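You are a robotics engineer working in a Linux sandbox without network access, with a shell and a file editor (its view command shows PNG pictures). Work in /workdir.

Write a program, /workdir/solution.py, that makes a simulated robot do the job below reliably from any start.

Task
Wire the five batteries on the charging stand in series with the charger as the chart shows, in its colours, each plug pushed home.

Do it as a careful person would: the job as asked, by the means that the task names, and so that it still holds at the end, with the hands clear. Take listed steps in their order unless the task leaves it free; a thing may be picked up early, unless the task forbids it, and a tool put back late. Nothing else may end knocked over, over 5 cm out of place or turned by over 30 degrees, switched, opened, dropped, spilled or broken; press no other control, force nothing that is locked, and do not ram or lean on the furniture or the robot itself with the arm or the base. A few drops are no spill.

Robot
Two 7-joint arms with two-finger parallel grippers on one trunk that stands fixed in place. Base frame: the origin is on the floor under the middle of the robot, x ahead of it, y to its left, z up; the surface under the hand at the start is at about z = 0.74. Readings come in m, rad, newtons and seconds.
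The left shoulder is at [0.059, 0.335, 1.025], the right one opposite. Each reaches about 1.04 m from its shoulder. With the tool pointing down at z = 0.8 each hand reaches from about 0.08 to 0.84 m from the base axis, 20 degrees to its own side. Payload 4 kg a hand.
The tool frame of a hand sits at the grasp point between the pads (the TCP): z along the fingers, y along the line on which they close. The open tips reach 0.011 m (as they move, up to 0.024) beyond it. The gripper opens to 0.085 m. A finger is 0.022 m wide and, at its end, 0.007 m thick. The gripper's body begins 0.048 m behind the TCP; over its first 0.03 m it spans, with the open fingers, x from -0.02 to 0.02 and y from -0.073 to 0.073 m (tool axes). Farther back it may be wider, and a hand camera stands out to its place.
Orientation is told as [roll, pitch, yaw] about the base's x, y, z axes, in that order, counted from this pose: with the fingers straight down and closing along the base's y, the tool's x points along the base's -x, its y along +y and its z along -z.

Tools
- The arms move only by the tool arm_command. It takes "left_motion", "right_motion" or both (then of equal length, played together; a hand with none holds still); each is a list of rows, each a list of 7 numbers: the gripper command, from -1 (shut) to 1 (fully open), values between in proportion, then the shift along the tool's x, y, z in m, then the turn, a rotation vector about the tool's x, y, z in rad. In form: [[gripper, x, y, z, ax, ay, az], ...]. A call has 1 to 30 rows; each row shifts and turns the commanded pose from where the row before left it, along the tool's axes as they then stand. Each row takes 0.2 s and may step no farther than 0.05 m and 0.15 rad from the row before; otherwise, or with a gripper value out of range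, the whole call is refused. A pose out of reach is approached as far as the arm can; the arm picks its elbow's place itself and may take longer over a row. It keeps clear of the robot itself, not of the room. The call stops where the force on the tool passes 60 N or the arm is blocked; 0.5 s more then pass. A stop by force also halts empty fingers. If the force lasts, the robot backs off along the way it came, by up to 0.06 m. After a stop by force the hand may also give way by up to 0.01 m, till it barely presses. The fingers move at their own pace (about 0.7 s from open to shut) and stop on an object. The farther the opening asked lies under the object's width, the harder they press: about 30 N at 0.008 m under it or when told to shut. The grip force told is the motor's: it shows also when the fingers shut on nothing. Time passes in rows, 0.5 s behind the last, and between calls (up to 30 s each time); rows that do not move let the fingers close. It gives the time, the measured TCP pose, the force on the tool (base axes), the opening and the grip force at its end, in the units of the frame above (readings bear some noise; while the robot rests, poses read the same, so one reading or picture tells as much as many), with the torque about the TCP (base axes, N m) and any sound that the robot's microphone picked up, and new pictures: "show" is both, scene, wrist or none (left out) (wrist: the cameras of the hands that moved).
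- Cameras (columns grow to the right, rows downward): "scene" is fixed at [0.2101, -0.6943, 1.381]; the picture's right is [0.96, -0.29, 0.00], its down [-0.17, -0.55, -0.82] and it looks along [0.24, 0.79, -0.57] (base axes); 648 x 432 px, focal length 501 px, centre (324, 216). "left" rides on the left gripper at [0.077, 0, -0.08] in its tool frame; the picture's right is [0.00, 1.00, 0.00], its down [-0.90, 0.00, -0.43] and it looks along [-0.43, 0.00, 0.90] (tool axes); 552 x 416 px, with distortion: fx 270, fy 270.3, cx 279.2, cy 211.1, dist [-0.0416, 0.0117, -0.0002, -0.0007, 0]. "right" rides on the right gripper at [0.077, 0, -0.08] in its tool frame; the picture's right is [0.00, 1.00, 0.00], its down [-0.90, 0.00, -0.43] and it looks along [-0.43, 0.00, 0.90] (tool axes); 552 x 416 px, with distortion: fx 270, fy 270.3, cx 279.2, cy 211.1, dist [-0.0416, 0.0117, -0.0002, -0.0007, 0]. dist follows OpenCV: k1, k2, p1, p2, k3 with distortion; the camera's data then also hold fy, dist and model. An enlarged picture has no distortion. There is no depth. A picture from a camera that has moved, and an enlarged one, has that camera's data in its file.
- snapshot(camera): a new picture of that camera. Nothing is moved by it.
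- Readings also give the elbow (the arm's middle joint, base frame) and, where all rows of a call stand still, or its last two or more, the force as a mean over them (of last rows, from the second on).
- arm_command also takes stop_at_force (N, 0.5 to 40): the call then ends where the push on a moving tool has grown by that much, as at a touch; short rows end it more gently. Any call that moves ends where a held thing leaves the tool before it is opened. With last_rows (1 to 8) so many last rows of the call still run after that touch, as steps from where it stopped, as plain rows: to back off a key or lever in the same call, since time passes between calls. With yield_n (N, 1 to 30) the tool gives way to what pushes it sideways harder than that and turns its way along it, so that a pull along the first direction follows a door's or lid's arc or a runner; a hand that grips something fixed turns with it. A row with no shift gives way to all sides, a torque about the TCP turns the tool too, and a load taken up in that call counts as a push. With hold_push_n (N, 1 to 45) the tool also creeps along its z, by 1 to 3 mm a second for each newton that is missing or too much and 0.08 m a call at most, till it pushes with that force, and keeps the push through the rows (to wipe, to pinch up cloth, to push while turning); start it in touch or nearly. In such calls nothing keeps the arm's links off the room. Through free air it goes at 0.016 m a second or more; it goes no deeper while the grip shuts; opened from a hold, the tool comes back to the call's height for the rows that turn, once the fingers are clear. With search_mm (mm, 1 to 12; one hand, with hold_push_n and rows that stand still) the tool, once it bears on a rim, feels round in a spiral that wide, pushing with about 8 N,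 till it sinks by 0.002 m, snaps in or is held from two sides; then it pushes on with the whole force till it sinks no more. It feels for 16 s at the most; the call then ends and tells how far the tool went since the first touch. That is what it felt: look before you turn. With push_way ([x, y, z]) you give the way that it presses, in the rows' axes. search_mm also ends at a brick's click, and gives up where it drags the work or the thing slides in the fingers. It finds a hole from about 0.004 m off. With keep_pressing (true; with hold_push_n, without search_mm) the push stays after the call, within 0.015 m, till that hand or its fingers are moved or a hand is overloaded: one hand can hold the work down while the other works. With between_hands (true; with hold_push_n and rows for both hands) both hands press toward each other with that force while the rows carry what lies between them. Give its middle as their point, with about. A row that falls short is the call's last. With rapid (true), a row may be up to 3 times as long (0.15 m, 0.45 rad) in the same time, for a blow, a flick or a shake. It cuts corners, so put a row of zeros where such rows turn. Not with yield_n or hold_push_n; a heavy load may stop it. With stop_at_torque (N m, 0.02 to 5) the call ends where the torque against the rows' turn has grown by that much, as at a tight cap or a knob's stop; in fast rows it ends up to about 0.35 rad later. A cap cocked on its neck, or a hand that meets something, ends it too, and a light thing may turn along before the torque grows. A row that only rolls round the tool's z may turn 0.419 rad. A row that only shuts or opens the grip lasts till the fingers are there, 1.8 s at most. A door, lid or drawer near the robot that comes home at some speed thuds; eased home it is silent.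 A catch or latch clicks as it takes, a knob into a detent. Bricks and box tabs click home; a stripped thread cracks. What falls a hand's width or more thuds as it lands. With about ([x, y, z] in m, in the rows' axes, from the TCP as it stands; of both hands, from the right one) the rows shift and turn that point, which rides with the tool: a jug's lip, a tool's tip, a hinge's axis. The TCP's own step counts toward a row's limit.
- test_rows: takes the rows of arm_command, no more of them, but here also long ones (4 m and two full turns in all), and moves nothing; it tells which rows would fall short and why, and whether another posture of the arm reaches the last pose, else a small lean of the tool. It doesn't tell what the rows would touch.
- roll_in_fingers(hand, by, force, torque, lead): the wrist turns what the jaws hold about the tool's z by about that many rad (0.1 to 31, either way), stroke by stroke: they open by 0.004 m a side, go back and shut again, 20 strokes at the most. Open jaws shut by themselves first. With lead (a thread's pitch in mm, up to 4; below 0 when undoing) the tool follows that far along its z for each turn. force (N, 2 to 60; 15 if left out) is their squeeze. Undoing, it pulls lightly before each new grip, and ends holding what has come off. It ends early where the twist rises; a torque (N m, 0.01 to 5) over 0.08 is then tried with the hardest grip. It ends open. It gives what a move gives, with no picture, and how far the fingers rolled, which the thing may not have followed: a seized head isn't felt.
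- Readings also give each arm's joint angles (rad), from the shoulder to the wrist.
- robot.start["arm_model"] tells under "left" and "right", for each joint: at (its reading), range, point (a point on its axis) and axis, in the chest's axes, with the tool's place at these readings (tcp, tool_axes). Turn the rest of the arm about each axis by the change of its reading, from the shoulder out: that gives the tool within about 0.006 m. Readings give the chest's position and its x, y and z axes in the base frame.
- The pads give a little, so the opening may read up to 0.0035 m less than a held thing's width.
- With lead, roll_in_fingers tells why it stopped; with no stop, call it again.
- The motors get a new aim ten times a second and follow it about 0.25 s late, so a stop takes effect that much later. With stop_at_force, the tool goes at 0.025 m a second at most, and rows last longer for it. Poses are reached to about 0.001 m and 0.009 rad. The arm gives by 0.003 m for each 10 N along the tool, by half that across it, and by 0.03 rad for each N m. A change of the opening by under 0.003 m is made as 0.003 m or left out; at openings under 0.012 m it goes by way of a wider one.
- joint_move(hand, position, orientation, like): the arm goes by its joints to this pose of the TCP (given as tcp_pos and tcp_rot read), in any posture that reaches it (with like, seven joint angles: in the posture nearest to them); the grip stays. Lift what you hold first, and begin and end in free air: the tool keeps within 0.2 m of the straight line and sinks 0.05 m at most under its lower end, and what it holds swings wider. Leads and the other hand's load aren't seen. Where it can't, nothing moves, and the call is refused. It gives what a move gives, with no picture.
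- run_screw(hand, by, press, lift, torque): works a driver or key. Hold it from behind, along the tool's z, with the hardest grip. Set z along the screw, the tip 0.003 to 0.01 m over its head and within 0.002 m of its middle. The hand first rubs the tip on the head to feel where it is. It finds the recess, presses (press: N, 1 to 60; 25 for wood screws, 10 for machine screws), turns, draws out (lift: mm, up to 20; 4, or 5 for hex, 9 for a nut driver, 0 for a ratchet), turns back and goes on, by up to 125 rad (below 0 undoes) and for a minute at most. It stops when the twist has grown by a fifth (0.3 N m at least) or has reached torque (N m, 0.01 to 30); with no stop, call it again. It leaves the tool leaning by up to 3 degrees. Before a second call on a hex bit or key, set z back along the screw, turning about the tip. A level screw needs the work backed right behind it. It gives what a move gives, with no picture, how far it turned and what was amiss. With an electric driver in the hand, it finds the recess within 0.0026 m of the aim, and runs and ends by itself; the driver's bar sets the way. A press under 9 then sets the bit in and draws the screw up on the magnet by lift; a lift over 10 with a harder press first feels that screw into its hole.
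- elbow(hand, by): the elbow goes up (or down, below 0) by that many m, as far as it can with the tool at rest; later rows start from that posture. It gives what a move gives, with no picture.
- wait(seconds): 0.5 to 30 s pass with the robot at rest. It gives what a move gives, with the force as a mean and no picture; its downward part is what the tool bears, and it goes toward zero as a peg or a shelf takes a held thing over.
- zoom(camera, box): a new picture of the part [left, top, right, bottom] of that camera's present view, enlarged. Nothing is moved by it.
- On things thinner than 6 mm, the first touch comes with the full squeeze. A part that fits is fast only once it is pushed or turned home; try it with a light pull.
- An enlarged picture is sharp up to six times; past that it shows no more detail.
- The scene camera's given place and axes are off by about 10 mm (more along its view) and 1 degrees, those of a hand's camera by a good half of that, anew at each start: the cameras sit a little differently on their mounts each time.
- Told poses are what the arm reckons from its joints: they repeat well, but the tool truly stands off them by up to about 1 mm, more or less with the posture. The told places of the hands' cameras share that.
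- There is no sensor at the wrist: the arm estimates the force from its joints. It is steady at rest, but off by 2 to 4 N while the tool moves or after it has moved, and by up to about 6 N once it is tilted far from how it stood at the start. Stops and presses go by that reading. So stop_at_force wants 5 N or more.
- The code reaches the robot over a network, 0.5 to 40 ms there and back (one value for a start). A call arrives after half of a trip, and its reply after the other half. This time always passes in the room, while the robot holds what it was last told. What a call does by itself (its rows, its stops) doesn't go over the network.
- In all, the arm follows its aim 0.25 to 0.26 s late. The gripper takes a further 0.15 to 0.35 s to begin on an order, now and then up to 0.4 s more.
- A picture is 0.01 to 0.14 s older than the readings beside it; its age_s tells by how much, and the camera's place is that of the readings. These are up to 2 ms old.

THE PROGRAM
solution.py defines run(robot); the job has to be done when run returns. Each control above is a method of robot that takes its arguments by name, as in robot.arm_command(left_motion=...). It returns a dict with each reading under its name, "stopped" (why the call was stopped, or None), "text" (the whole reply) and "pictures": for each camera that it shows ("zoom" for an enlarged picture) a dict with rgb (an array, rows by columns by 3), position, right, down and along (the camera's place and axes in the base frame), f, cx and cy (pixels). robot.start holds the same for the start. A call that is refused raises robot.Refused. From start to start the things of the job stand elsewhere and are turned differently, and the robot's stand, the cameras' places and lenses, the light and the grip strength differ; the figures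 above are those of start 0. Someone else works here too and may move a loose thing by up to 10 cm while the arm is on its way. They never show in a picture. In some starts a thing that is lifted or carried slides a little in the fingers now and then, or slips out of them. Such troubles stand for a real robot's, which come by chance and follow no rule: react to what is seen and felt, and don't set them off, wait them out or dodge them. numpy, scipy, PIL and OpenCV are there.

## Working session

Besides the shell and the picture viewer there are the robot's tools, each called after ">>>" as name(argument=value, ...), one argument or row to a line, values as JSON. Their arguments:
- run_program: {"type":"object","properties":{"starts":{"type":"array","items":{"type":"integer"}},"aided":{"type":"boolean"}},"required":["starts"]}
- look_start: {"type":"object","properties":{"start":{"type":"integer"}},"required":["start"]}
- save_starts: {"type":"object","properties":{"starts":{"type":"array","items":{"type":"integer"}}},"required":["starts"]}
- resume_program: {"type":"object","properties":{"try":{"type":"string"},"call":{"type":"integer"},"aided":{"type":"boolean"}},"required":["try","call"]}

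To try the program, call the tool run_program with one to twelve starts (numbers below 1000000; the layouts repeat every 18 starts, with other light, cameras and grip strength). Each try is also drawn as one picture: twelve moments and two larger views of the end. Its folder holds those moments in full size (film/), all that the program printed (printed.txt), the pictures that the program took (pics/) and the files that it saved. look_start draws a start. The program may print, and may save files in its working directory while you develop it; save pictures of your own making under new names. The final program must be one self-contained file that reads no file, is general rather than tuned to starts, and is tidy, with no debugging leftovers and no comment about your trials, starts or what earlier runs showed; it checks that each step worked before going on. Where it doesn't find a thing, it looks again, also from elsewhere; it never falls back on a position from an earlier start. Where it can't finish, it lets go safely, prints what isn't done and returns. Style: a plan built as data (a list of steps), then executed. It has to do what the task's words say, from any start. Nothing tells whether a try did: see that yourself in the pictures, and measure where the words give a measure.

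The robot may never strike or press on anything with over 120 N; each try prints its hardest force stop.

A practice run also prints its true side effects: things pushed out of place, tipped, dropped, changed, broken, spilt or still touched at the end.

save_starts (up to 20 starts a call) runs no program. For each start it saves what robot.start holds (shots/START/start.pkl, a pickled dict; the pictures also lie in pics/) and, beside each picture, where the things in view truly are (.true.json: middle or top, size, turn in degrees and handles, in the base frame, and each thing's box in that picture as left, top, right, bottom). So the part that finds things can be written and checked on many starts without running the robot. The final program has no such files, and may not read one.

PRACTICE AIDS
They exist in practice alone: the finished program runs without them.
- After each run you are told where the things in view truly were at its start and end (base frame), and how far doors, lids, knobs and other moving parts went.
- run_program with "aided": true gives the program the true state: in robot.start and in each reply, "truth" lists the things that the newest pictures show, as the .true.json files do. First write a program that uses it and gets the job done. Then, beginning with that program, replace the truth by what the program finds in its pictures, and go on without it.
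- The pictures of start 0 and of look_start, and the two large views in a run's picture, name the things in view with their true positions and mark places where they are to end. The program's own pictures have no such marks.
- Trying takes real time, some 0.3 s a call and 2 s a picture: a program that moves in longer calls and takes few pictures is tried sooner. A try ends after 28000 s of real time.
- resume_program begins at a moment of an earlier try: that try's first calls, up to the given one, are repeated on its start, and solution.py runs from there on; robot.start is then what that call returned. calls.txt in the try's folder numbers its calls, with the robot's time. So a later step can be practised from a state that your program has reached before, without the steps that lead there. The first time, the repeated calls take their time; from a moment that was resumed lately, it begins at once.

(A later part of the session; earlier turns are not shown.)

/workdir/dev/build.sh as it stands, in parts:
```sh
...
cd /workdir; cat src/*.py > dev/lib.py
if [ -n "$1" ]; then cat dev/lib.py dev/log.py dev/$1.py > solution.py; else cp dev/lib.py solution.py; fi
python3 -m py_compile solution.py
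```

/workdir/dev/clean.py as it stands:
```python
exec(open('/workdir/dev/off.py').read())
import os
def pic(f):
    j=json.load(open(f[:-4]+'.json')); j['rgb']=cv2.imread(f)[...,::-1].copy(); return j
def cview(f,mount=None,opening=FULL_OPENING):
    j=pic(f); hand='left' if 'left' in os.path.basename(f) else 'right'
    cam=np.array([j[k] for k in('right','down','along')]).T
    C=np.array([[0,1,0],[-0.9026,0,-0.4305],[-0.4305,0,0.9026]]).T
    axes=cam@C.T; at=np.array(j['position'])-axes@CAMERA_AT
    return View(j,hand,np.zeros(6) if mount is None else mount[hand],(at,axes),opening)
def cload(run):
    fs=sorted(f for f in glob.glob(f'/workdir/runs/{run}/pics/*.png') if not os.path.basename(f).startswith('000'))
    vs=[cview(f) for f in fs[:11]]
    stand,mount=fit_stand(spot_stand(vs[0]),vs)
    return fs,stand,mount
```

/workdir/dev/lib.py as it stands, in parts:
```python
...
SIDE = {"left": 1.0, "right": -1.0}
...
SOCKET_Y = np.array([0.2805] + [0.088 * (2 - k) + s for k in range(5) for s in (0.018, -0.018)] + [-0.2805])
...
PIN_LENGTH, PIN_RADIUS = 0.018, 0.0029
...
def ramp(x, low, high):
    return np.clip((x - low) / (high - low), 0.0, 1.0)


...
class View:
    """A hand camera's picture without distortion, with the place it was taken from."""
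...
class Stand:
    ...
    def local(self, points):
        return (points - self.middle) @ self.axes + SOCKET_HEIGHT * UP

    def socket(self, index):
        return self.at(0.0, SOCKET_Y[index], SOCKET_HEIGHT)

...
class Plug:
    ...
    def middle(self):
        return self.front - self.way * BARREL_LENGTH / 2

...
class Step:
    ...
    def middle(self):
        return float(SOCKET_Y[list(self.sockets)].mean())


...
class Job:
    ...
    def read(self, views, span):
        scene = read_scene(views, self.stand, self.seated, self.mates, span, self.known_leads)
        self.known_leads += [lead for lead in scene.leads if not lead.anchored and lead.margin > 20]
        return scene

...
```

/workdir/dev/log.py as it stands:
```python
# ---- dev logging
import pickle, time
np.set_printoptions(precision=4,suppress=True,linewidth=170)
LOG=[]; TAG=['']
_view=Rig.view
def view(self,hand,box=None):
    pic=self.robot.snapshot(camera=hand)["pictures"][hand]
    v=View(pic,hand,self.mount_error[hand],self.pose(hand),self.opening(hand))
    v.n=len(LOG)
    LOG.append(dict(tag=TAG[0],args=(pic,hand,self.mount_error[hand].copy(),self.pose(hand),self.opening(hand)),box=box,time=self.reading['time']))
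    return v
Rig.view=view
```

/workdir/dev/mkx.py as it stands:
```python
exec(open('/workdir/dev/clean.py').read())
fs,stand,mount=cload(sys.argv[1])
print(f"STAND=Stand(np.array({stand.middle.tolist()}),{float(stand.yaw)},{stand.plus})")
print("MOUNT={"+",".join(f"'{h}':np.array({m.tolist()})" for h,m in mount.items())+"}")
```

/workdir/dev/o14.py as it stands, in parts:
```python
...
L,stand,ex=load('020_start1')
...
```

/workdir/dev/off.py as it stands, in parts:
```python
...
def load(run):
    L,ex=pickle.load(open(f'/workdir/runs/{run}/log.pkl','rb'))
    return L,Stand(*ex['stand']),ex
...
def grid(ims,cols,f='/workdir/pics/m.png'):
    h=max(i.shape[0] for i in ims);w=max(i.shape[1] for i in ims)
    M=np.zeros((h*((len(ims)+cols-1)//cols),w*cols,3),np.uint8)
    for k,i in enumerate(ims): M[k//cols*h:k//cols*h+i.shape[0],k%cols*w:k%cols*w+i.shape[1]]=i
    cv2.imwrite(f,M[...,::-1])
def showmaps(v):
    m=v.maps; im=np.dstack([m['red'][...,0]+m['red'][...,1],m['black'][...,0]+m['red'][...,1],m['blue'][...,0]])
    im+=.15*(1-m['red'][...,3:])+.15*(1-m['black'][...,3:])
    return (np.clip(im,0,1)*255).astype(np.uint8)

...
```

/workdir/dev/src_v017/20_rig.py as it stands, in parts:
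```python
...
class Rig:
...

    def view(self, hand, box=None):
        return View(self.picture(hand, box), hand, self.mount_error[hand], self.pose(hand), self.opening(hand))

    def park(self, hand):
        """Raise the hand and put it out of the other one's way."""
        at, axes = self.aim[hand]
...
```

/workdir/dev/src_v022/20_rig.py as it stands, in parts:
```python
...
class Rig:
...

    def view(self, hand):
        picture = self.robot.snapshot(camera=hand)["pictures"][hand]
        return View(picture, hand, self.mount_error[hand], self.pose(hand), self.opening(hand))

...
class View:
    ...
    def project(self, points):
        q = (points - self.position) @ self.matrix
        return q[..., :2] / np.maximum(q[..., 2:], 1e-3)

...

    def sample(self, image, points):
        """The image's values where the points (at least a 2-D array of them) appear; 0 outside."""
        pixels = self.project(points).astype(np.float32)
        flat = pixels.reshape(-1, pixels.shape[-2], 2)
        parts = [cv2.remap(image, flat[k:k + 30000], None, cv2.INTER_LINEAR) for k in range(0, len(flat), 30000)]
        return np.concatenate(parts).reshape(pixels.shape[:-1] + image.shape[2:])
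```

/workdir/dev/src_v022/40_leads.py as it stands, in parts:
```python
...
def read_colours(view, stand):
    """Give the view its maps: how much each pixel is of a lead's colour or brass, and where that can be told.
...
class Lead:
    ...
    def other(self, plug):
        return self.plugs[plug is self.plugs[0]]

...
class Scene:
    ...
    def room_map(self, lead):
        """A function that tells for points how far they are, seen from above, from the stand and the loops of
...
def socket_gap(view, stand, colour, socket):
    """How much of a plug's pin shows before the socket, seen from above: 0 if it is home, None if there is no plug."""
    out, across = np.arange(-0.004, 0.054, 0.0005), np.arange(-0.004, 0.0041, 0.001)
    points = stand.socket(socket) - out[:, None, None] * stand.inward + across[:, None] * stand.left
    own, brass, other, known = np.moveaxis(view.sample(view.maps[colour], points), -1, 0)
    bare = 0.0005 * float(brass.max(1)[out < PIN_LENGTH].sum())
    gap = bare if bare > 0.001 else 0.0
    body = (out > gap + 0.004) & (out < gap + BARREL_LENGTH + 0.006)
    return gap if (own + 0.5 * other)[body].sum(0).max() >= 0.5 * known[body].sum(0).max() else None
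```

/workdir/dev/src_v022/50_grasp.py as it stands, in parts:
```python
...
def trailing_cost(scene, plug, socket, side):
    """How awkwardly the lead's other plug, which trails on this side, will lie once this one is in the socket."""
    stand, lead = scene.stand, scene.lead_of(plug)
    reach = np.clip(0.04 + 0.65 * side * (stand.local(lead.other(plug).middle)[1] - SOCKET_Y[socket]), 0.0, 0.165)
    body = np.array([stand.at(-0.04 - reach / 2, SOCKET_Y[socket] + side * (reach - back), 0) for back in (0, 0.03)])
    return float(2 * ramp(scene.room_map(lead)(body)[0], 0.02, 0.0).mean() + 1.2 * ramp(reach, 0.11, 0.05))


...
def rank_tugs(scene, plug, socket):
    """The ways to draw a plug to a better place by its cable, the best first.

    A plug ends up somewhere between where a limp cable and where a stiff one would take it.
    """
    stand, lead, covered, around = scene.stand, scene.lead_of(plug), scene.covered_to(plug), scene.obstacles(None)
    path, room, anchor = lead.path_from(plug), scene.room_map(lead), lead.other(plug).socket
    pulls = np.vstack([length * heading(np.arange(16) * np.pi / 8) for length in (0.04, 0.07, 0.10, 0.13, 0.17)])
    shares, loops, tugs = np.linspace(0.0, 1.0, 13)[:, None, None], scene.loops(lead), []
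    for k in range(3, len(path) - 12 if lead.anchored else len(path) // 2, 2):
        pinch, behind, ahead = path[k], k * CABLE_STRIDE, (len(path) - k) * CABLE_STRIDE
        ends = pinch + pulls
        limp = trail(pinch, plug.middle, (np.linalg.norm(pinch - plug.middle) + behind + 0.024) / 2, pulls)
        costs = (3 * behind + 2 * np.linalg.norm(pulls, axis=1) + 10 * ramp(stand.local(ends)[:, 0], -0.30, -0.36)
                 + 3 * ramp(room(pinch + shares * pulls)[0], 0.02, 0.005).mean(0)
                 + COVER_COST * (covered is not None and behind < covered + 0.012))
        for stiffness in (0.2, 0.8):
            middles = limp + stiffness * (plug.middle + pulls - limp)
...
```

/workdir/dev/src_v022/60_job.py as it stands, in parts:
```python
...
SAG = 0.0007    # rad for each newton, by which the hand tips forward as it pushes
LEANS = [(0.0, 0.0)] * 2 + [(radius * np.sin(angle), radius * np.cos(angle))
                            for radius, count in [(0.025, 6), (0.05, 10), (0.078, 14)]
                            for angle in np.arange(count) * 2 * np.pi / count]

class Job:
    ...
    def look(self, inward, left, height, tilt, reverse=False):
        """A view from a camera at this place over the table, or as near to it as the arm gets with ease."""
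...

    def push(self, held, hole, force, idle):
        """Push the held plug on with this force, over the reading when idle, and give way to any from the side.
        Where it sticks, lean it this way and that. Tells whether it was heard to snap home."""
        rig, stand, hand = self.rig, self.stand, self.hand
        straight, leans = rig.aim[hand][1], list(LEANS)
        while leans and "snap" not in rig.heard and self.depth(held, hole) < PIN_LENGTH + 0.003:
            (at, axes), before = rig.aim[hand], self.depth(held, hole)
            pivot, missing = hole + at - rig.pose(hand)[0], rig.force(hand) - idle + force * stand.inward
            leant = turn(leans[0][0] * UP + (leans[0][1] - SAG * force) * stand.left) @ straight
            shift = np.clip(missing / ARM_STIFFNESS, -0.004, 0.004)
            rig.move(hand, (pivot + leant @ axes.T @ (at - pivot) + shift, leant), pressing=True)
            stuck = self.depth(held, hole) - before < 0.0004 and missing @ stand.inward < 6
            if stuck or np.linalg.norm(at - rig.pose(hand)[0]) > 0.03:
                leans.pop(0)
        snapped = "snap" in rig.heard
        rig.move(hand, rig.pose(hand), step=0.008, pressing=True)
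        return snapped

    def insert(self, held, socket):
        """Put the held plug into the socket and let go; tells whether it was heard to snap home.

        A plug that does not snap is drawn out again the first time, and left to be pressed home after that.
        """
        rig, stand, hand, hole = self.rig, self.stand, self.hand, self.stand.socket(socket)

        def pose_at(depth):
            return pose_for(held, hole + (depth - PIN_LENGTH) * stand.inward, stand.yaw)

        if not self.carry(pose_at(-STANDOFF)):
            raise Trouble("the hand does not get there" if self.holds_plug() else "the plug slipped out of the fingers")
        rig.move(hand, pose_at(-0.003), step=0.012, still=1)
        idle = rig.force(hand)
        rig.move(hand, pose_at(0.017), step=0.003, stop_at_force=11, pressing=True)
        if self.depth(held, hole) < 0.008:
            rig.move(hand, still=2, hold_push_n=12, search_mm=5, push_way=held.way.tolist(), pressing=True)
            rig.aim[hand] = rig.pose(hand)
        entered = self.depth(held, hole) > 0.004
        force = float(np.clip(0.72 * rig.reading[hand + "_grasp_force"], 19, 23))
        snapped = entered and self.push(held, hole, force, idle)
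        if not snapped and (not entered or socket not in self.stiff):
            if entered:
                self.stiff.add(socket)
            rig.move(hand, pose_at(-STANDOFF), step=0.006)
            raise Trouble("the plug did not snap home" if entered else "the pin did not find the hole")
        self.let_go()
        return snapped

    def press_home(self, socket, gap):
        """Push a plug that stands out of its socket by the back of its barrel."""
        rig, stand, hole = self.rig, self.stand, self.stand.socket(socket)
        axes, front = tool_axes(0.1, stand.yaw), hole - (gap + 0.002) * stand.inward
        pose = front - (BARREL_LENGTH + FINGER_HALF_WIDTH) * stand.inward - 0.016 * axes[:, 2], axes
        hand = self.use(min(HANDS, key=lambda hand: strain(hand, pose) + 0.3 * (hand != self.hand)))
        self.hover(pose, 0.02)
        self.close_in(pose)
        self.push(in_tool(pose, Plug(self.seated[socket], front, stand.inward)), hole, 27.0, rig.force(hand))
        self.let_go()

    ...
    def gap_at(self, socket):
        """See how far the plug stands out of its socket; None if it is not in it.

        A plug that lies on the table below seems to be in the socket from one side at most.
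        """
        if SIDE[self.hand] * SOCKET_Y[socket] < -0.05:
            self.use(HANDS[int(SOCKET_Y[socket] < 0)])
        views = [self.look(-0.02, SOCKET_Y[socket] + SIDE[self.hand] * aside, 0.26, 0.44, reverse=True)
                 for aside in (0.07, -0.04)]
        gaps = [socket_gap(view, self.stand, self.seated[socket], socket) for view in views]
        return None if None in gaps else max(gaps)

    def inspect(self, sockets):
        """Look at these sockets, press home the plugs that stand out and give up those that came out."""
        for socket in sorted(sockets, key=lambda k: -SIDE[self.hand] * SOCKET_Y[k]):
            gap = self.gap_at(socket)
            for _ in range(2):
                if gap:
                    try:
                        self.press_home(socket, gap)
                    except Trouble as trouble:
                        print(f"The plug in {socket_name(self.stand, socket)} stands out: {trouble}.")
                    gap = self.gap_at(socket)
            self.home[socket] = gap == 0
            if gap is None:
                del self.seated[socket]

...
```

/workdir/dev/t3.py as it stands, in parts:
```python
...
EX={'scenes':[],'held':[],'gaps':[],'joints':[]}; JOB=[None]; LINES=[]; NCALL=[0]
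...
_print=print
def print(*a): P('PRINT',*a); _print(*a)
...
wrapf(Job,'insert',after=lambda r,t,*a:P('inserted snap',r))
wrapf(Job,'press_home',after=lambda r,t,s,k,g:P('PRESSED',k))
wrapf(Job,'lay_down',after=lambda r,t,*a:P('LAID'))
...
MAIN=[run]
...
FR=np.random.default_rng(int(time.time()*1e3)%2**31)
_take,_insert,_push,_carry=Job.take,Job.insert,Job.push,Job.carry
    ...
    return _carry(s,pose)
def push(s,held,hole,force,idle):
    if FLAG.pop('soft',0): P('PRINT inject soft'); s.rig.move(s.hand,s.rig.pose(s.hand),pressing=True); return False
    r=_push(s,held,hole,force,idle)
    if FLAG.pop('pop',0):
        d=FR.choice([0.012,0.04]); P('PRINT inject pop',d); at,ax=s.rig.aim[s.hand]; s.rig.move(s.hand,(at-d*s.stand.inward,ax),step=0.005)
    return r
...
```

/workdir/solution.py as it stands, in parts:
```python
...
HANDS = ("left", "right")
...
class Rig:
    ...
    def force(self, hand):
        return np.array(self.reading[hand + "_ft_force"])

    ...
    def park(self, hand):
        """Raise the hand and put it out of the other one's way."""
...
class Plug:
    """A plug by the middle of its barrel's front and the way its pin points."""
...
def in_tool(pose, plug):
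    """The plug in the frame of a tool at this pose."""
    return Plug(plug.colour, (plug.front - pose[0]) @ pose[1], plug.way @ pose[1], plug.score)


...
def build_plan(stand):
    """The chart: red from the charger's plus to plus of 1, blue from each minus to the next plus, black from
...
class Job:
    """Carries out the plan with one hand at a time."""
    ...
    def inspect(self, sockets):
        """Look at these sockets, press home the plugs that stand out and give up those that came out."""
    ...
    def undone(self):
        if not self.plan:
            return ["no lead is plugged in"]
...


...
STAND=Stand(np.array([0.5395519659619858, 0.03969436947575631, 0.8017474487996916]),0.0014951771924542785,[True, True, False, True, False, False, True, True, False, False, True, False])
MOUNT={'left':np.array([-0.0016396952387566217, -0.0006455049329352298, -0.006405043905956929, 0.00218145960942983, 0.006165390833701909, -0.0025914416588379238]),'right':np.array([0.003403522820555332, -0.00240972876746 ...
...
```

View /workdir/pics/m.png

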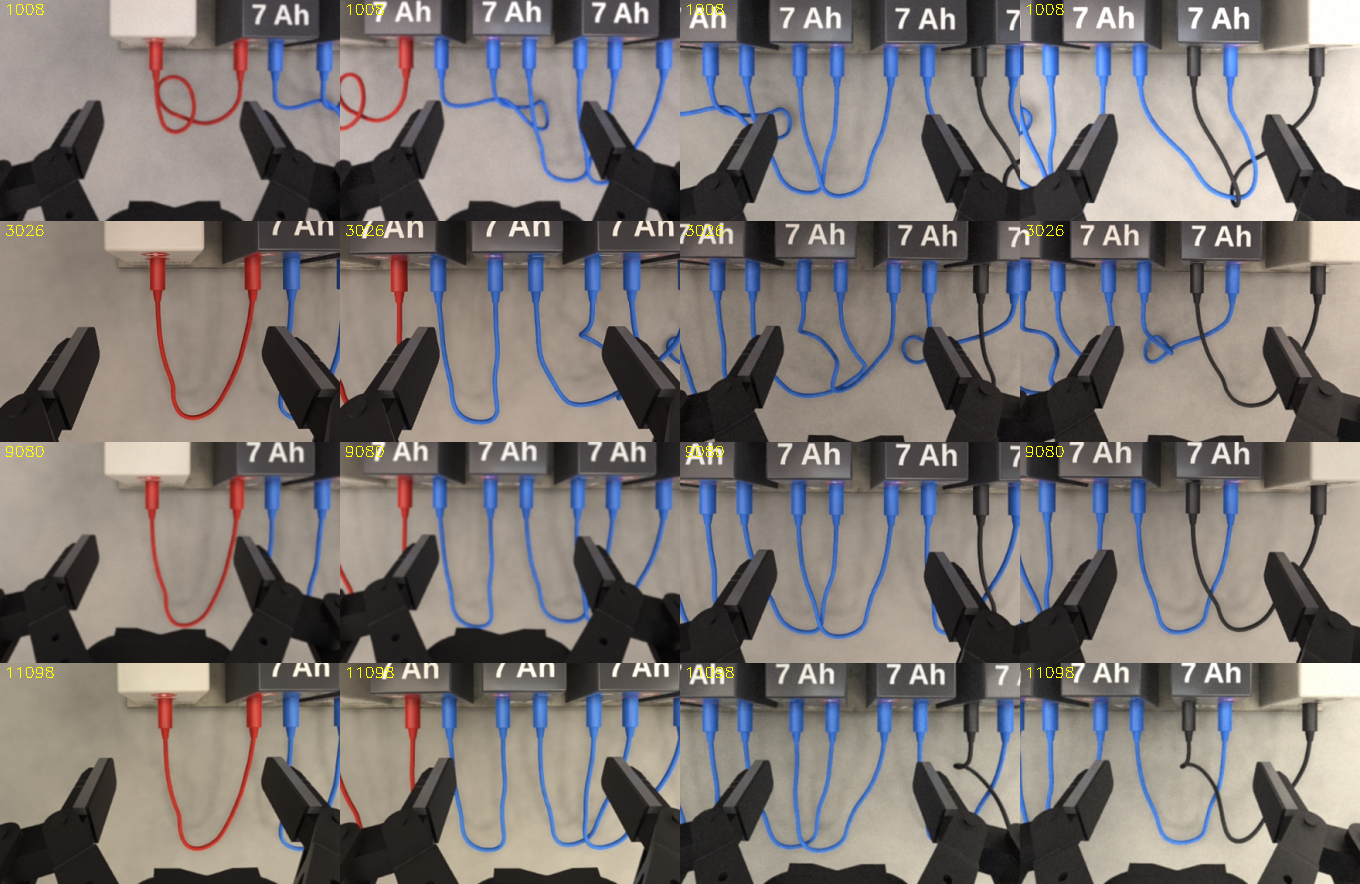

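```bash
cd /workdir; cat > dev/o22.py <<'EOF'
exec(open('/workdir/dev/off.py').read())
for d in sorted(glob.glob('/workdir/runs/021_start*')):
    run=d.split('/')[-1]; L,stand,ex=load(run)
    P=np.array([stand.local(View(*L[ns[0]]['args']).position) for ns,c,k in ex['gaps'][-24:]])
    print(run,round(stand.middle[0],2),(P[:,0]*1e3).round().astype(int),P[:,2].min().round(3))
EOF
python3 dev/o22.py
```

```text
021_start10 0.64 [-19 -18 -19 -18 -18 -19 -19 -18 -19 -18 -18 -19 -19 -19 -18 -18 -18 -18 -18 -18 -18 -18 -18 -18] 0.256
021_start11 0.59 [-22 -22 -23 -23 -23 -23 -22 -23 -23 -22 -22 -23 -28 -28 -29 -27 -28 -28 -28 -28 -28 -28 -28 -28] 0.266
021_start14 0.64 [-21 -21 -21 -21 -21 -21 -21 -21 -20 -20 -21 -20 -21 -20 -19 -18 -19 -19 -19 -19 -20 -19 -19 -19] 0.245
021_start15 0.54 [-19 -19 -19 -20 -19 -20 -20 -19 -19 -20 -19 -20 -23 -23 -23 -23 -24 -23 -24 -24 -24 -24 -24 -24] 0.255
021_start16 0.64 [-23 -22 -23 -23 -23 -23 -23 -23 -22 -23 -23 -23 -23 -23 -24 -25 -24 -24 -24 -25 -25 -25 -25 -24] 0.248
021_start4 0.54 [-24 -23 -24 -24 -24 -23 -23 -24 -23 -23 -23 -24 -24 -24 -26 -25 -25 -26 -25 -26 -26 -26 -26 -26] 0.252
021_start5 0.64 [-25 -26 -26 -26 -26 -26 -26 -25 -26 -26 -26 -26 -26 -26 -18 -18 -18 -17 -17 -17 -18 -18 -18 -18] 0.26
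021_start6 0.64 [-22 -22 -22 -22 -22 -22 -22 -21 -22 -22 -21 -22 -22 -22 -27 -27 -26 -26 -27 -26 -27 -27 -26 -27] 0.249
021_start8 0.69 [-20 -20 -19 -19 -19 -20 -20 -19 -19 -20 -20 -19 -20 -20 -16 -16 -16 -17 -16 -16 -16 -15 -15 -16] 0.255
021_start9 0.54 [-24 -23 -23 -22 -22 -23 -22 -23 -23 -23 -22 -22 -22 -22 -22 -22 -21 -21 -22 -22 -22 -21 -21 -21] 0.262
```

```bash
cd /workdir; python3 - <<'EOF'
import re
def sub(f,a,b):
    s=open(f).read(); assert s.count(a)==1,(f,a,s.count(a)); open(f,'w').write(s.replace(a,b))
sub('src/20_rig.py','''    def view(self, hand):
        picture = self.robot.snapshot(camera=hand)["pictures"][hand]
        return View(''','''    def view(self, hand, box=None):
        """A picture of the hand's camera, or an enlarged one of this box in it."""
        reply = self.robot.zoom(camera=hand, box=box) if box else self.robot.snapshot(camera=hand)
        picture = reply["pictures"]["zoom" if box else hand]
        return View(''')
sub('src/20_rig.py','''    def sample(self, image, points):''','''    def box_around(self, point, share):
        """The box in the picture, of this share of its size, that has the point nearest to its middle."""
        size = np.array(self.rgb.shape[1::-1])
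        corner = np.clip(self.project(point) - share * size / 2, 0, (1 - share) * size)
        return np.r_[corner, corner + share * size].astype(int).tolist()

    def sample(self, image, points):''')
sub('src/40_leads.py','''    """How much of a plug's pin shows before the socket, seen from above: 0 if it is home, None if there is no plug."""
    out, across = np.arange(-0.004, 0.054, 0.0005), np.arange(-0.004, 0.0041, 0.001)
''','''    """How much of a plug's pin shows in an enlarged view from above: 0 if it is home, None if there is no plug."""
    grain = 0.0001
    out, across = np.arange(-0.004, 0.054, grain), np.arange(-0.004, 0.0041, 0.0005)
''')
sub('src/40_leads.py','''    bare = 0.0005 * float(brass.max(1)[out < PIN_LENGTH].sum())
    gap = bare if bare > 0.001 else 0.0
''','''    bare = grain * int((np.sort(brass, axis=1)[out < PIN_LENGTH, -3] > 0.6).sum())
    gap = bare if bare > 0.00035 else 0.0
''')
sub('src/60_job.py','''        views = [self.look(-0.02, SOCKET_Y[socket] + SIDE[self.hand] * aside, 0.26, 0.44, reverse=True)
                 for aside in (0.07, -0.04)]
        gaps = [socket_gap(view, self.stand, self.seated[socket], socket) for view in views]
        return''','''        stand, hand, gaps = self.stand, self.hand, []
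        for aside in (0.07, -0.04):
            view = self.look(-0.016, SOCKET_Y[socket] + SIDE[hand] * aside, 0.26, 0.44, reverse=True)
            view = self.rig.view(hand, view.box_around(stand.socket(socket) - 0.025 * stand.inward, 0.22))
            gaps.append(socket_gap(read_colours(view, stand), stand, self.seated[socket], socket))
        return''')
sub('src/50_grasp.py','len(path) - 12 if lead.anchored','len(path) - 22 if lead.anchored')
sub('src/50_grasp.py','''    reach = np.clip(0.04 + 0.65 * side * (stand.local(lead.other(plug).middle)[1] - SOCKET_Y[socket]), 0.0, 0.165)
''','''    aside = side * (stand.local(lead.other(plug).middle)[1] - SOCKET_Y[socket])
    reach = np.clip(0.04 + 0.65 * aside, 0.0, 0.165)
''')
sub('src/50_grasp.py','''    return float(2 * ramp(scene.room_map(lead)(body)[0], 0.02, 0.0).mean() + 1.2 * ramp(reach, 0.11, 0.05))''',
'''    crossed = ramp(aside, 0.0, -0.04)
    return float(2 * ramp(scene.room_map(lead)(body)[0], 0.02, 0.0).mean() + 1.2 * ramp(reach, 0.11, 0.05)
                 + 1.5 * crossed)''')
sub('dev/log.py','''    pic=self.robot.snapshot(camera=hand)["pictures"][hand]
''','''    pic=self.robot.zoom(camera=hand,box=box)["pictures"]["zoom"] if box else self.robot.snapshot(camera=hand)["pictures"][hand]
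''')
EOF
cat > dev/o23.py <<'EOF'
exec(open('/workdir/dev/clean.py').read())
fs,stand,mount=cload('022_start5044')
COL={0:'red',1:'red',9:'black',11:'black'}
Z=pickle.load(open(f'/workdir/runs/023_start5044/z.pkl','rb')); ims=[]
for k,inward,hand,p,pose in Z:
    t=time.time(); v=read_colours(View(p,hand,mount[hand],pose,0.085),stand); t=time.time()-t
    print(k,inward,socket_gap(v,stand,COL.get(k,'blue'),k),'%.2fs'%t)
    ims.append(cv2.resize(showmaps(v),None,fx=.6,fy=.6))
grid(ims,4)
EOF
python3 dev/o23.py; head -20 dev/t2.py | cut -c1-80; grep -n "^def view" dev/*.py
```

```text
0 -0.02 0.0 0.12s
0 -0.008 0.0 0.11s
1 -0.02 0.0 0.11s
1 -0.008 0.0 0.07s
2 -0.02 0.0 0.07s
2 -0.008 0.0 0.07s
3 -0.02 0.0 0.07s
3 -0.008 0.0 0.08s
8 -0.02 0.0 0.10s
8 -0.008 0.0 0.09s
9 -0.02 0.0 0.11s
9 -0.008 0.0 0.10s
10 -0.02 0.0016 0.11s
10 -0.008 0.0015 0.10s
11 -0.02 0.0 0.11s
11 -0.008 0.0 0.09s
import traceback
def _f(p): return '%s%s(%.3f,%.3f,%.3f y%d p%d s%.2f)'%(p.colour[:3],'',*p.front
EX={'scenes':[],'held':[],'gaps':[],'joints':[]}; JOB=[None]; LINES=[]; NCALL=[0
def P(*a):
    LINES.append('[%4.0fs c%d v%d] '%(JOB[0].rig.reading['time'],NCALL[0],len(LO
_print=print
def print(*a): P('PRINT',*a); _print(*a)
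def wrapf(owner,name,before=None,after=None):
    f=owner[name] if isinstance(owner,dict) else getattr(owner,name)
    def g(*a,**k):
        if before: before(*a,**k)
        t=time.process_time(); r=f(*a,**k)
        if after: after(r,time.process_time()-t,*a,**k)
        return r
    owner.__setitem__(name,g) if isinstance(owner,dict) else setattr(owner,name,
G=globals()
def _scene(r,t,views,stand,seated,mates,span,earlier=()):
    EX['scenes'].append(dict(views=[v.n for v in views],seated=dict(seated),span
    P('scene%d'%(len(EX['scenes'])-1),'%.1fs'%t,' | '.join(_f(l.plugs[0])+'-'+_f
wrapf(G,'read_scene',after=_scene)
dev/log.py:6:def view(self,hand,box=None):
```

View /workdir/pics/m.png

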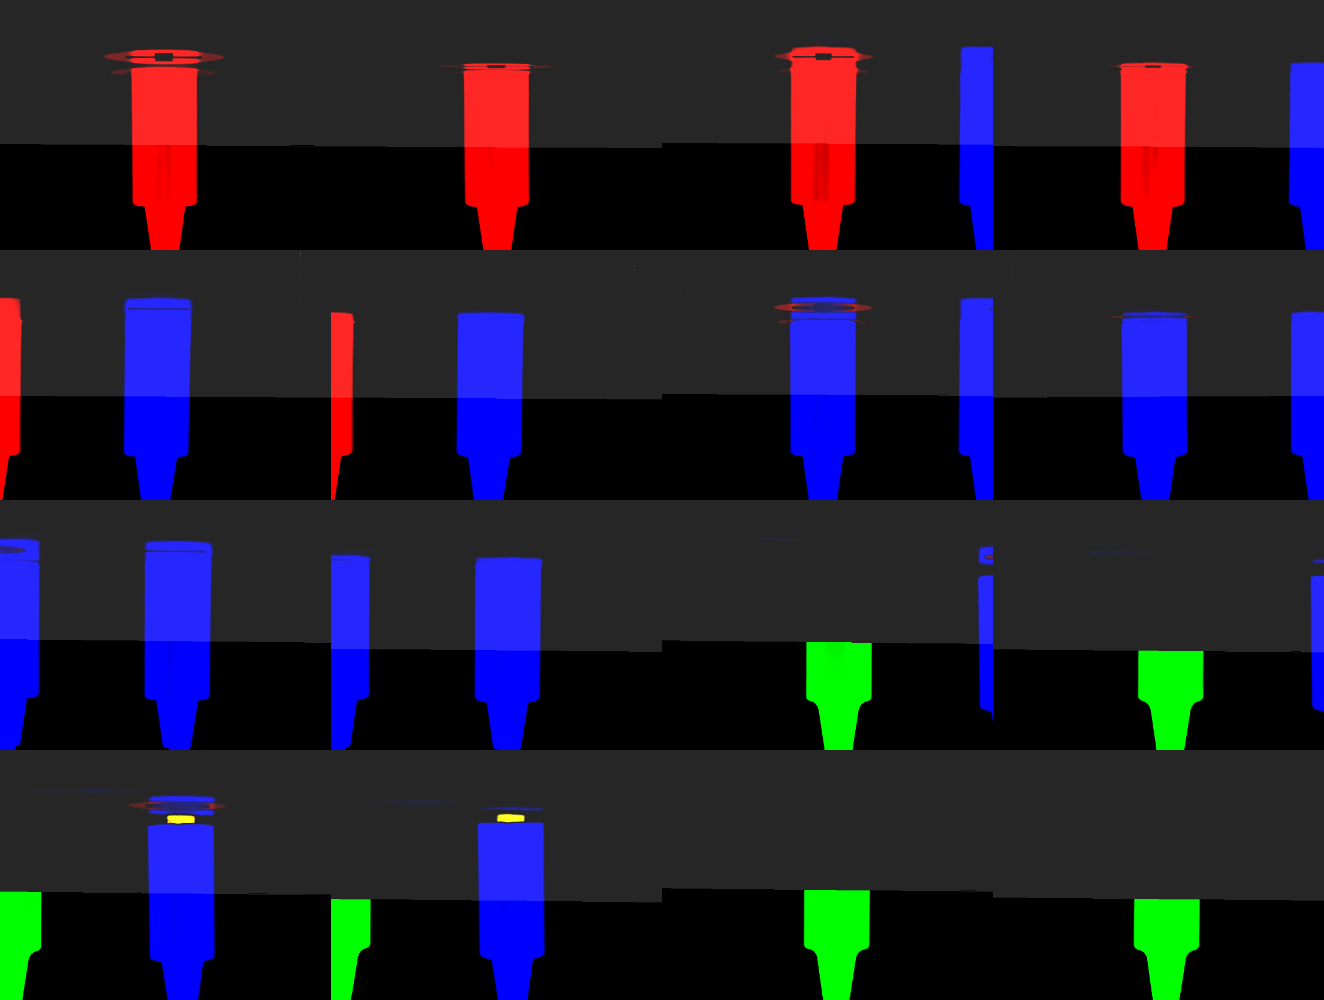

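```bash
cd /workdir; cat > dev/x6.py <<'EOF'
def main(robot):
    job=Job(robot); job.stand=STAND; job.rig.mount_error=MOUNT; job.hand='left'
    EX.update(stand=(STAND.middle,STAND.yaw,STAND.plus))
    job.plan=build_plan(STAND); job.seated={k:s.colour for s in job.plan for k in s.sockets}
    job.inspect(list(job.seated))
    for h in HANDS: job.rig.park(h)
    _print(job.undone()); _print('\n'.join(l for l in LINES if not l.endswith(' 0.0')))
MAIN[0]=main
EOF
cat src/*.py dev/log.py > solution.py; python3 dev/mkx.py 022_start5044 >> solution.py; cat dev/x6.py >> solution.py; python3 -m py_compile solution.py; grep -c . solution.py; wc -l dev/t2.py dev/t3.py; tail -1 runs/022_start1008/calls.txt; tail -1 runs/022_start9080/calls.txt
```

```text
1352
  60 dev/t2.py
  99 dev/t3.py
 159 total
499 911.2 s arm_command
374 582.7 s arm_command
```

>>> resume_program(
  try="022_start5044",
  call=505,
)

```text
start 5044: the program crashed; ended at 955 s after 0 calls; force stops 0; side effects: none; picture: runs/024_start5044/film.png
truly, at the start (base frame, m): red lead middle [0.291, 0.191, 0.743]; red plug middle [0.391, 0.2, 0.747], turned -97.0 degrees; red plug middle [0.386, 0.158, 0.747], turned -97.0 degrees; blue lead middle [0.377, 0.384, 0.743]; blue plug middle [0.476, 0.397, 0.747], turned -95.0 degrees; blue plug middle [0.472, 0.355, 0.747], turned -95.0 degrees; blue lead middle [0.38, 0.14, 0.744]; blue plug middle [0.464, 0.184, 0.747], turned -67.0 degrees; blue plug middle [0.48, 0.145, 0.747], turned -67.0 degrees; blue lead middle [0.386, 0.052, 0.743]; blue plug middle [0.482, 0.077, 0.747], turned -88.0 degrees; blue plug middle [0.484, 0.035, 0.747], turned -88.0 degrees; blue lead middle [0.313, -0.211, 0.745]; blue plug middle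 [0.413, -0.2, 0.747], turned -95.0 degrees; blue plug middle [0.408, -0.243, 0.747], turned -96.0 degrees; black lead middle [0.37, -0.178, 0.743]
truly, at the end (base frame, m): red lead middle [0.435, 0.275, 0.787]; red plug middle [0.53, 0.32, 0.802], turned -89.0 degrees; red plug middle [0.53, 0.234, 0.802], turned -90.0 degrees; blue lead middle [0.434, 0.171, 0.787]; blue plug middle [0.53, 0.198, 0.802], turned -90.0 degrees; blue plug middle [0.53, 0.146, 0.802], turned -90.0 degrees; blue plug middle [0.53, 0.11, 0.802], turned -90.0 degrees; blue plug middle [0.53, 0.022, 0.802], turned -90.0 degrees; blue plug middle [0.53, 0.058, 0.802], turned -90.0 degrees; blue plug middle [0.53, -0.03, 0.802], turned -89.0 degrees; blue lead middle [0.456, -0.106, 0.781]; blue plug middle [0.53, -0.066, 0.802], turned 95.0 degrees; blue plug middle [0.528, -0.154, 0.802], turned -89.0 degrees; black lead middle [0.437, -0.177, 0.791]; black plug middle [0.53, -0.118, 0.802], turned -90.0 degrees; black plug middle [0.53, -0.24, 0.802], turned -90.0 degrees
Traceback (most recent call last):
  File "solution.py", line 1626, in <module>
    MAIN[0]=main
    ^^^^
NameError: name 'MAIN' is not defined
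```

```bash
cd /workdir; cat src/*.py dev/log.py dev/t2.py > solution.py; python3 dev/mkx.py 022_start5044 >> solution.py; cat dev/x6.py >> solution.py; python3 -c "import runpy; print('run' in runpy.run_path('solution.py'))"
```

```text
True
```

>>> resume_program(
  try="022_start5044",
  call=505,
)

```text
start 5044: the program ran to its end; ended at 1064 s after 124 calls; force stops 0; side effects: none; picture: runs/025_start5044/film.png
truly, at the start (base frame, m): red lead middle [0.291, 0.191, 0.743]; red plug middle [0.391, 0.2, 0.747], turned -97.0 degrees; red plug middle [0.386, 0.158, 0.747], turned -97.0 degrees; blue lead middle [0.377, 0.384, 0.743]; blue plug middle [0.476, 0.397, 0.747], turned -95.0 degrees; blue plug middle [0.472, 0.355, 0.747], turned -95.0 degrees; blue lead middle [0.38, 0.14, 0.744]; blue plug middle [0.464, 0.184, 0.747], turned -67.0 degrees; blue plug middle [0.48, 0.145, 0.747], turned -67.0 degrees; blue lead middle [0.386, 0.052, 0.743]; blue plug middle [0.482, 0.077, 0.747], turned -88.0 degrees; blue plug middle [0.484, 0.035, 0.747], turned -88.0 degrees; blue lead middle [0.313, -0.211, 0.745]; blue plug middle [0.413, -0.2, 0.747], turned -95.0 degrees; blue plug middle [0.408, -0.243, 0.747], turned -96.0 degrees; black lead middle [0.37, -0.178, 0.743]
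truly, at the end (base frame, m): red lead middle [0.435, 0.275, 0.787]; blue lead middle [0.434, 0.171, 0.787]; blue plug middle [0.53, 0.198, 0.802], turned -90.0 degrees; blue plug middle [0.53, 0.146, 0.802], turned -90.0 degrees; blue lead middle [0.437, 0.075, 0.785]; blue plug middle [0.53, 0.11, 0.802], turned -90.0 degrees; blue plug middle [0.53, 0.022, 0.802], turned -90.0 degrees; blue lead middle [0.435, 0.016, 0.786]; blue plug middle [0.53, 0.058, 0.802], turned -90.0 degrees; blue plug middle [0.53, -0.03, 0.802], turned -89.0 degrees; blue lead middle [0.453, -0.108, 0.789]; blue plug middle [0.53, -0.066, 0.802], turned 95.0 degrees; blue plug middle [0.53, -0.154, 0.802], turned -90.0 degrees; black lead middle [0.437, -0.178, 0.791]; black plug middle [0.53, -0.118, 0.802], turned -90.0 degrees; black plug middle [0.53, -0.24, 0.802], turned -90.0 degrees
   1.4] op 0.0089 gf 27.0   
[1026s c83 v44]   mv r err [-16.2   1.4  -4.7] F [-27.    2.6  -1. ] op 0.0089 gf 26.7   
[1026s c84 v44]   mv r err [-16.3   1.7  -4.3] F [-26.8   3.2   0.1] op 0.0089 gf 26.6   
[1027s c85 v44]   mv r err [-16.4   2.5  -5.3] F [-27.7   4.3  -0.6] op 0.0089 gf 26.7   
[1028s c86 v44]   mv r err [-16.2   2.5  -4.5] F [-26.7   5.   -0.1] op 0.0089 gf 26.4   
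[1028s c87 v44]   mv r err [-16.2   2.   -3.6] F [-27.1   2.2   0.9] op 0.0089 gf 26.8   
[1029s c88 v44]   mv r err [-16.3   2.6  -3.9] F [-26.2   3.    1.4] op 0.0089 gf 26.3   
[1030s c89 v44]   mv r err [-16.6   2.5  -3.7] F [-28.2   3.2   1.3] op 0.0089 gf 26.9   
[1031s c90 v44]   mv r err [-16.1   1.7  -4.1] F [-26.2   3.5   0.6] op 0.0089 gf 26.8   
[1031s c91 v44]   mv r err [-16.7   1.2  -4.2] F [-27.9   2.3   1.6] op 0.0089 gf 27.0   
[1032s c92 v44]   mv r err [-16.2   1.2  -5.1] F [-26.5   2.1   1.5] op 0.0089 gf 27.0   
[1033s c93 v44]   mv r err [-16.2   2.   -6. ] F [-27.    2.4  -2.5] op 0.0089 gf 26.6   
[1034s c94 v44]   mv r err [-16.3   3.   -5.3] F [-27.2   4.   -1.6] op 0.0089 gf 26.7   
[1034s c95 v44]   mv r err [-16.4   3.   -5.2] F [-25.6   3.9  -1.5] op 0.0089 gf 26.5   
[1035s c96 v44]   mv r err [-17.    3.4  -4.1] F [-30.2   3.6   1.8] op 0.0089 gf 27.0   
[1036s c97 v44]   mv r err [-15.5   3.3  -4.5] F [-24.8   4.9  -1.2] op 0.0089 gf 26.9   
[1036s c98 v44]   mv r err [-16.9   2.9  -3.1] F [-28.    4.1   3. ] op 0.0089 gf 26.0   
[1037s c99 v44]   mv r err [-16.8   2.3  -3.8] F [-28.8   3.8   2.1] op 0.0089 gf 26.4   
[1038s c100 v44]   mv r err [-15.7   2.2  -4. ] F [-26.    2.9   1.1] op 0.0089 gf 26.9   
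[1038s c101 v44]   mv r err [-16.4   1.8  -4.1] F [-25.8   2.5   0.3] op 0.0089 gf 26.4   
[1039s c102 v44]   mv r err [-17.2   2.   -3.8] F [-29.7   2.3   2.7] op 0.0089 gf 26.2   
[1040s c103 v44]   mv r err [-15.9   1.9  -5.1] F [-26.2   2.5  -0.8] op 0.0089 gf 26.6   
[1041s c104 v44]   mv r err [-16.2   1.6  -4.4] F [-26.2   2.4   0.8] op 0.0089 gf 26.9   
[1041s c105 v44]   mv r err [-16.6   1.9  -5.3] F [-28.4   2.9  -0.6] op 0.0089 gf 26.8   
[1042s c106 v44]   mv r err [-16.1   1.7  -5.6] F [-27.1   2.   -1.2] op 0.0089 gf 26.7   
[1043s c107 v44]   mv r err [-16.    2.8  -5.4] F [-26.2   4.   -1.7] op 0.0089 gf 26.5   
[1043s c108 v44]   mv r err [-16.4   3.3  -4.9] F [-25.5   4.1  -1.3] op 0.0089 gf 26.7   
[1044s c109 v44]   mv r err [-0.1  0.  -0.1] F [-1.6  2.1  0.4] op 0.0089 gf 26.4   
[1047s c111 v44] PRESSED 10
real 108
```

```bash
cd /workdir; python3 - <<'EOF'
def sub(f,a,b):
    s=open(f).read(); assert s.count(a)==1,(f,a,s.count(a)); open(f,'w').write(s.replace(a,b))
f='src/60_job.py'
sub(f,'def push(self, held, hole, force, idle):','def push(self, held, hole, force, idle, leans):')
sub(f,'Where it sticks, lean it this way and that. Tells','Where it sticks, lean it in these ways. Tells')
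sub(f,'rig.aim[hand][1], list(LEANS)','rig.aim[hand][1], list(leans)')
sub(f,'self.push(held, hole, force, idle)','self.push(held, hole, force, idle, LEANS)')
sub(f,'def press_home(self, socket, gap):','def press_home(self, socket, gap, leans):')
sub(f,'''        self.push(in_tool(pose, Plug(self.seated[socket], front, stand.inward)), hole, 27.0, rig.force(hand))
''','''        held = in_tool(pose, Plug(self.seated[socket], front, stand.inward))
        self.push(held, hole, 27.0, rig.force(hand), leans)
''')
sub(f,'''            for _ in range(2):
                if gap:
                    try:
                        self.press_home(socket, gap)''','''            for leans in (STRAIGHT, LEANS):
                if gap:
                    try:
                        self.press_home(socket, gap, leans)''')
sub(f,'''LEANS = [(0.0, 0.0)] * 2 + [(radius * np.sin(angle), radius * np.cos(angle))
                            for radius, count in [(0.025, 6), (0.05, 10), (0.078, 14)]
                            for angle in np.arange(count) * 2 * np.pi / count]''','''STRAIGHT = [(0.0, 0.0)] * 2
LEANS = STRAIGHT + [(radius * np.sin(angle), radius * np.cos(angle))
                    for radius, count in [(0.025, 6), (0.05, 10), (0.078, 14)]
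                    for angle in np.arange(count) * 2 * np.pi / count]''')
for f in ('dev/t2.py','dev/t3.py'):
    sub(f,"lambda r,t,s,k,g:P('PRESSED',k)","lambda r,t,s,k,g,l:P('PRESSED',k,len(l))")
f='dev/t3.py'
sub(f,'def push(s,held,hole,force,idle):','def push(s,held,hole,force,idle,leans):')
sub(f,'r=_push(s,held,hole,force,idle)','r=_push(s,held,hole,force,idle,leans)')
sub(f,'d=FR.choice([0.012,0.04])','d=FR.choice([0.007,0.009,0.012,0.04])')
EOF
dev/build.sh t2; python3 -c "import runpy; print('run' in runpy.run_path('solution.py'))"; python3 -c "print([(s,s%18) for s in (13116,14125,15134,16143,17152,18161,20002,20016,21006,22016,23018,24007)])"
```

```text
True
[(13116, 12), (14125, 13), (15134, 14), (16143, 15), (17152, 16), (18161, 17), (20002, 4), (20016, 0), (21006, 0), (22016, 2), (23018, 14), (24007, 13)]
```

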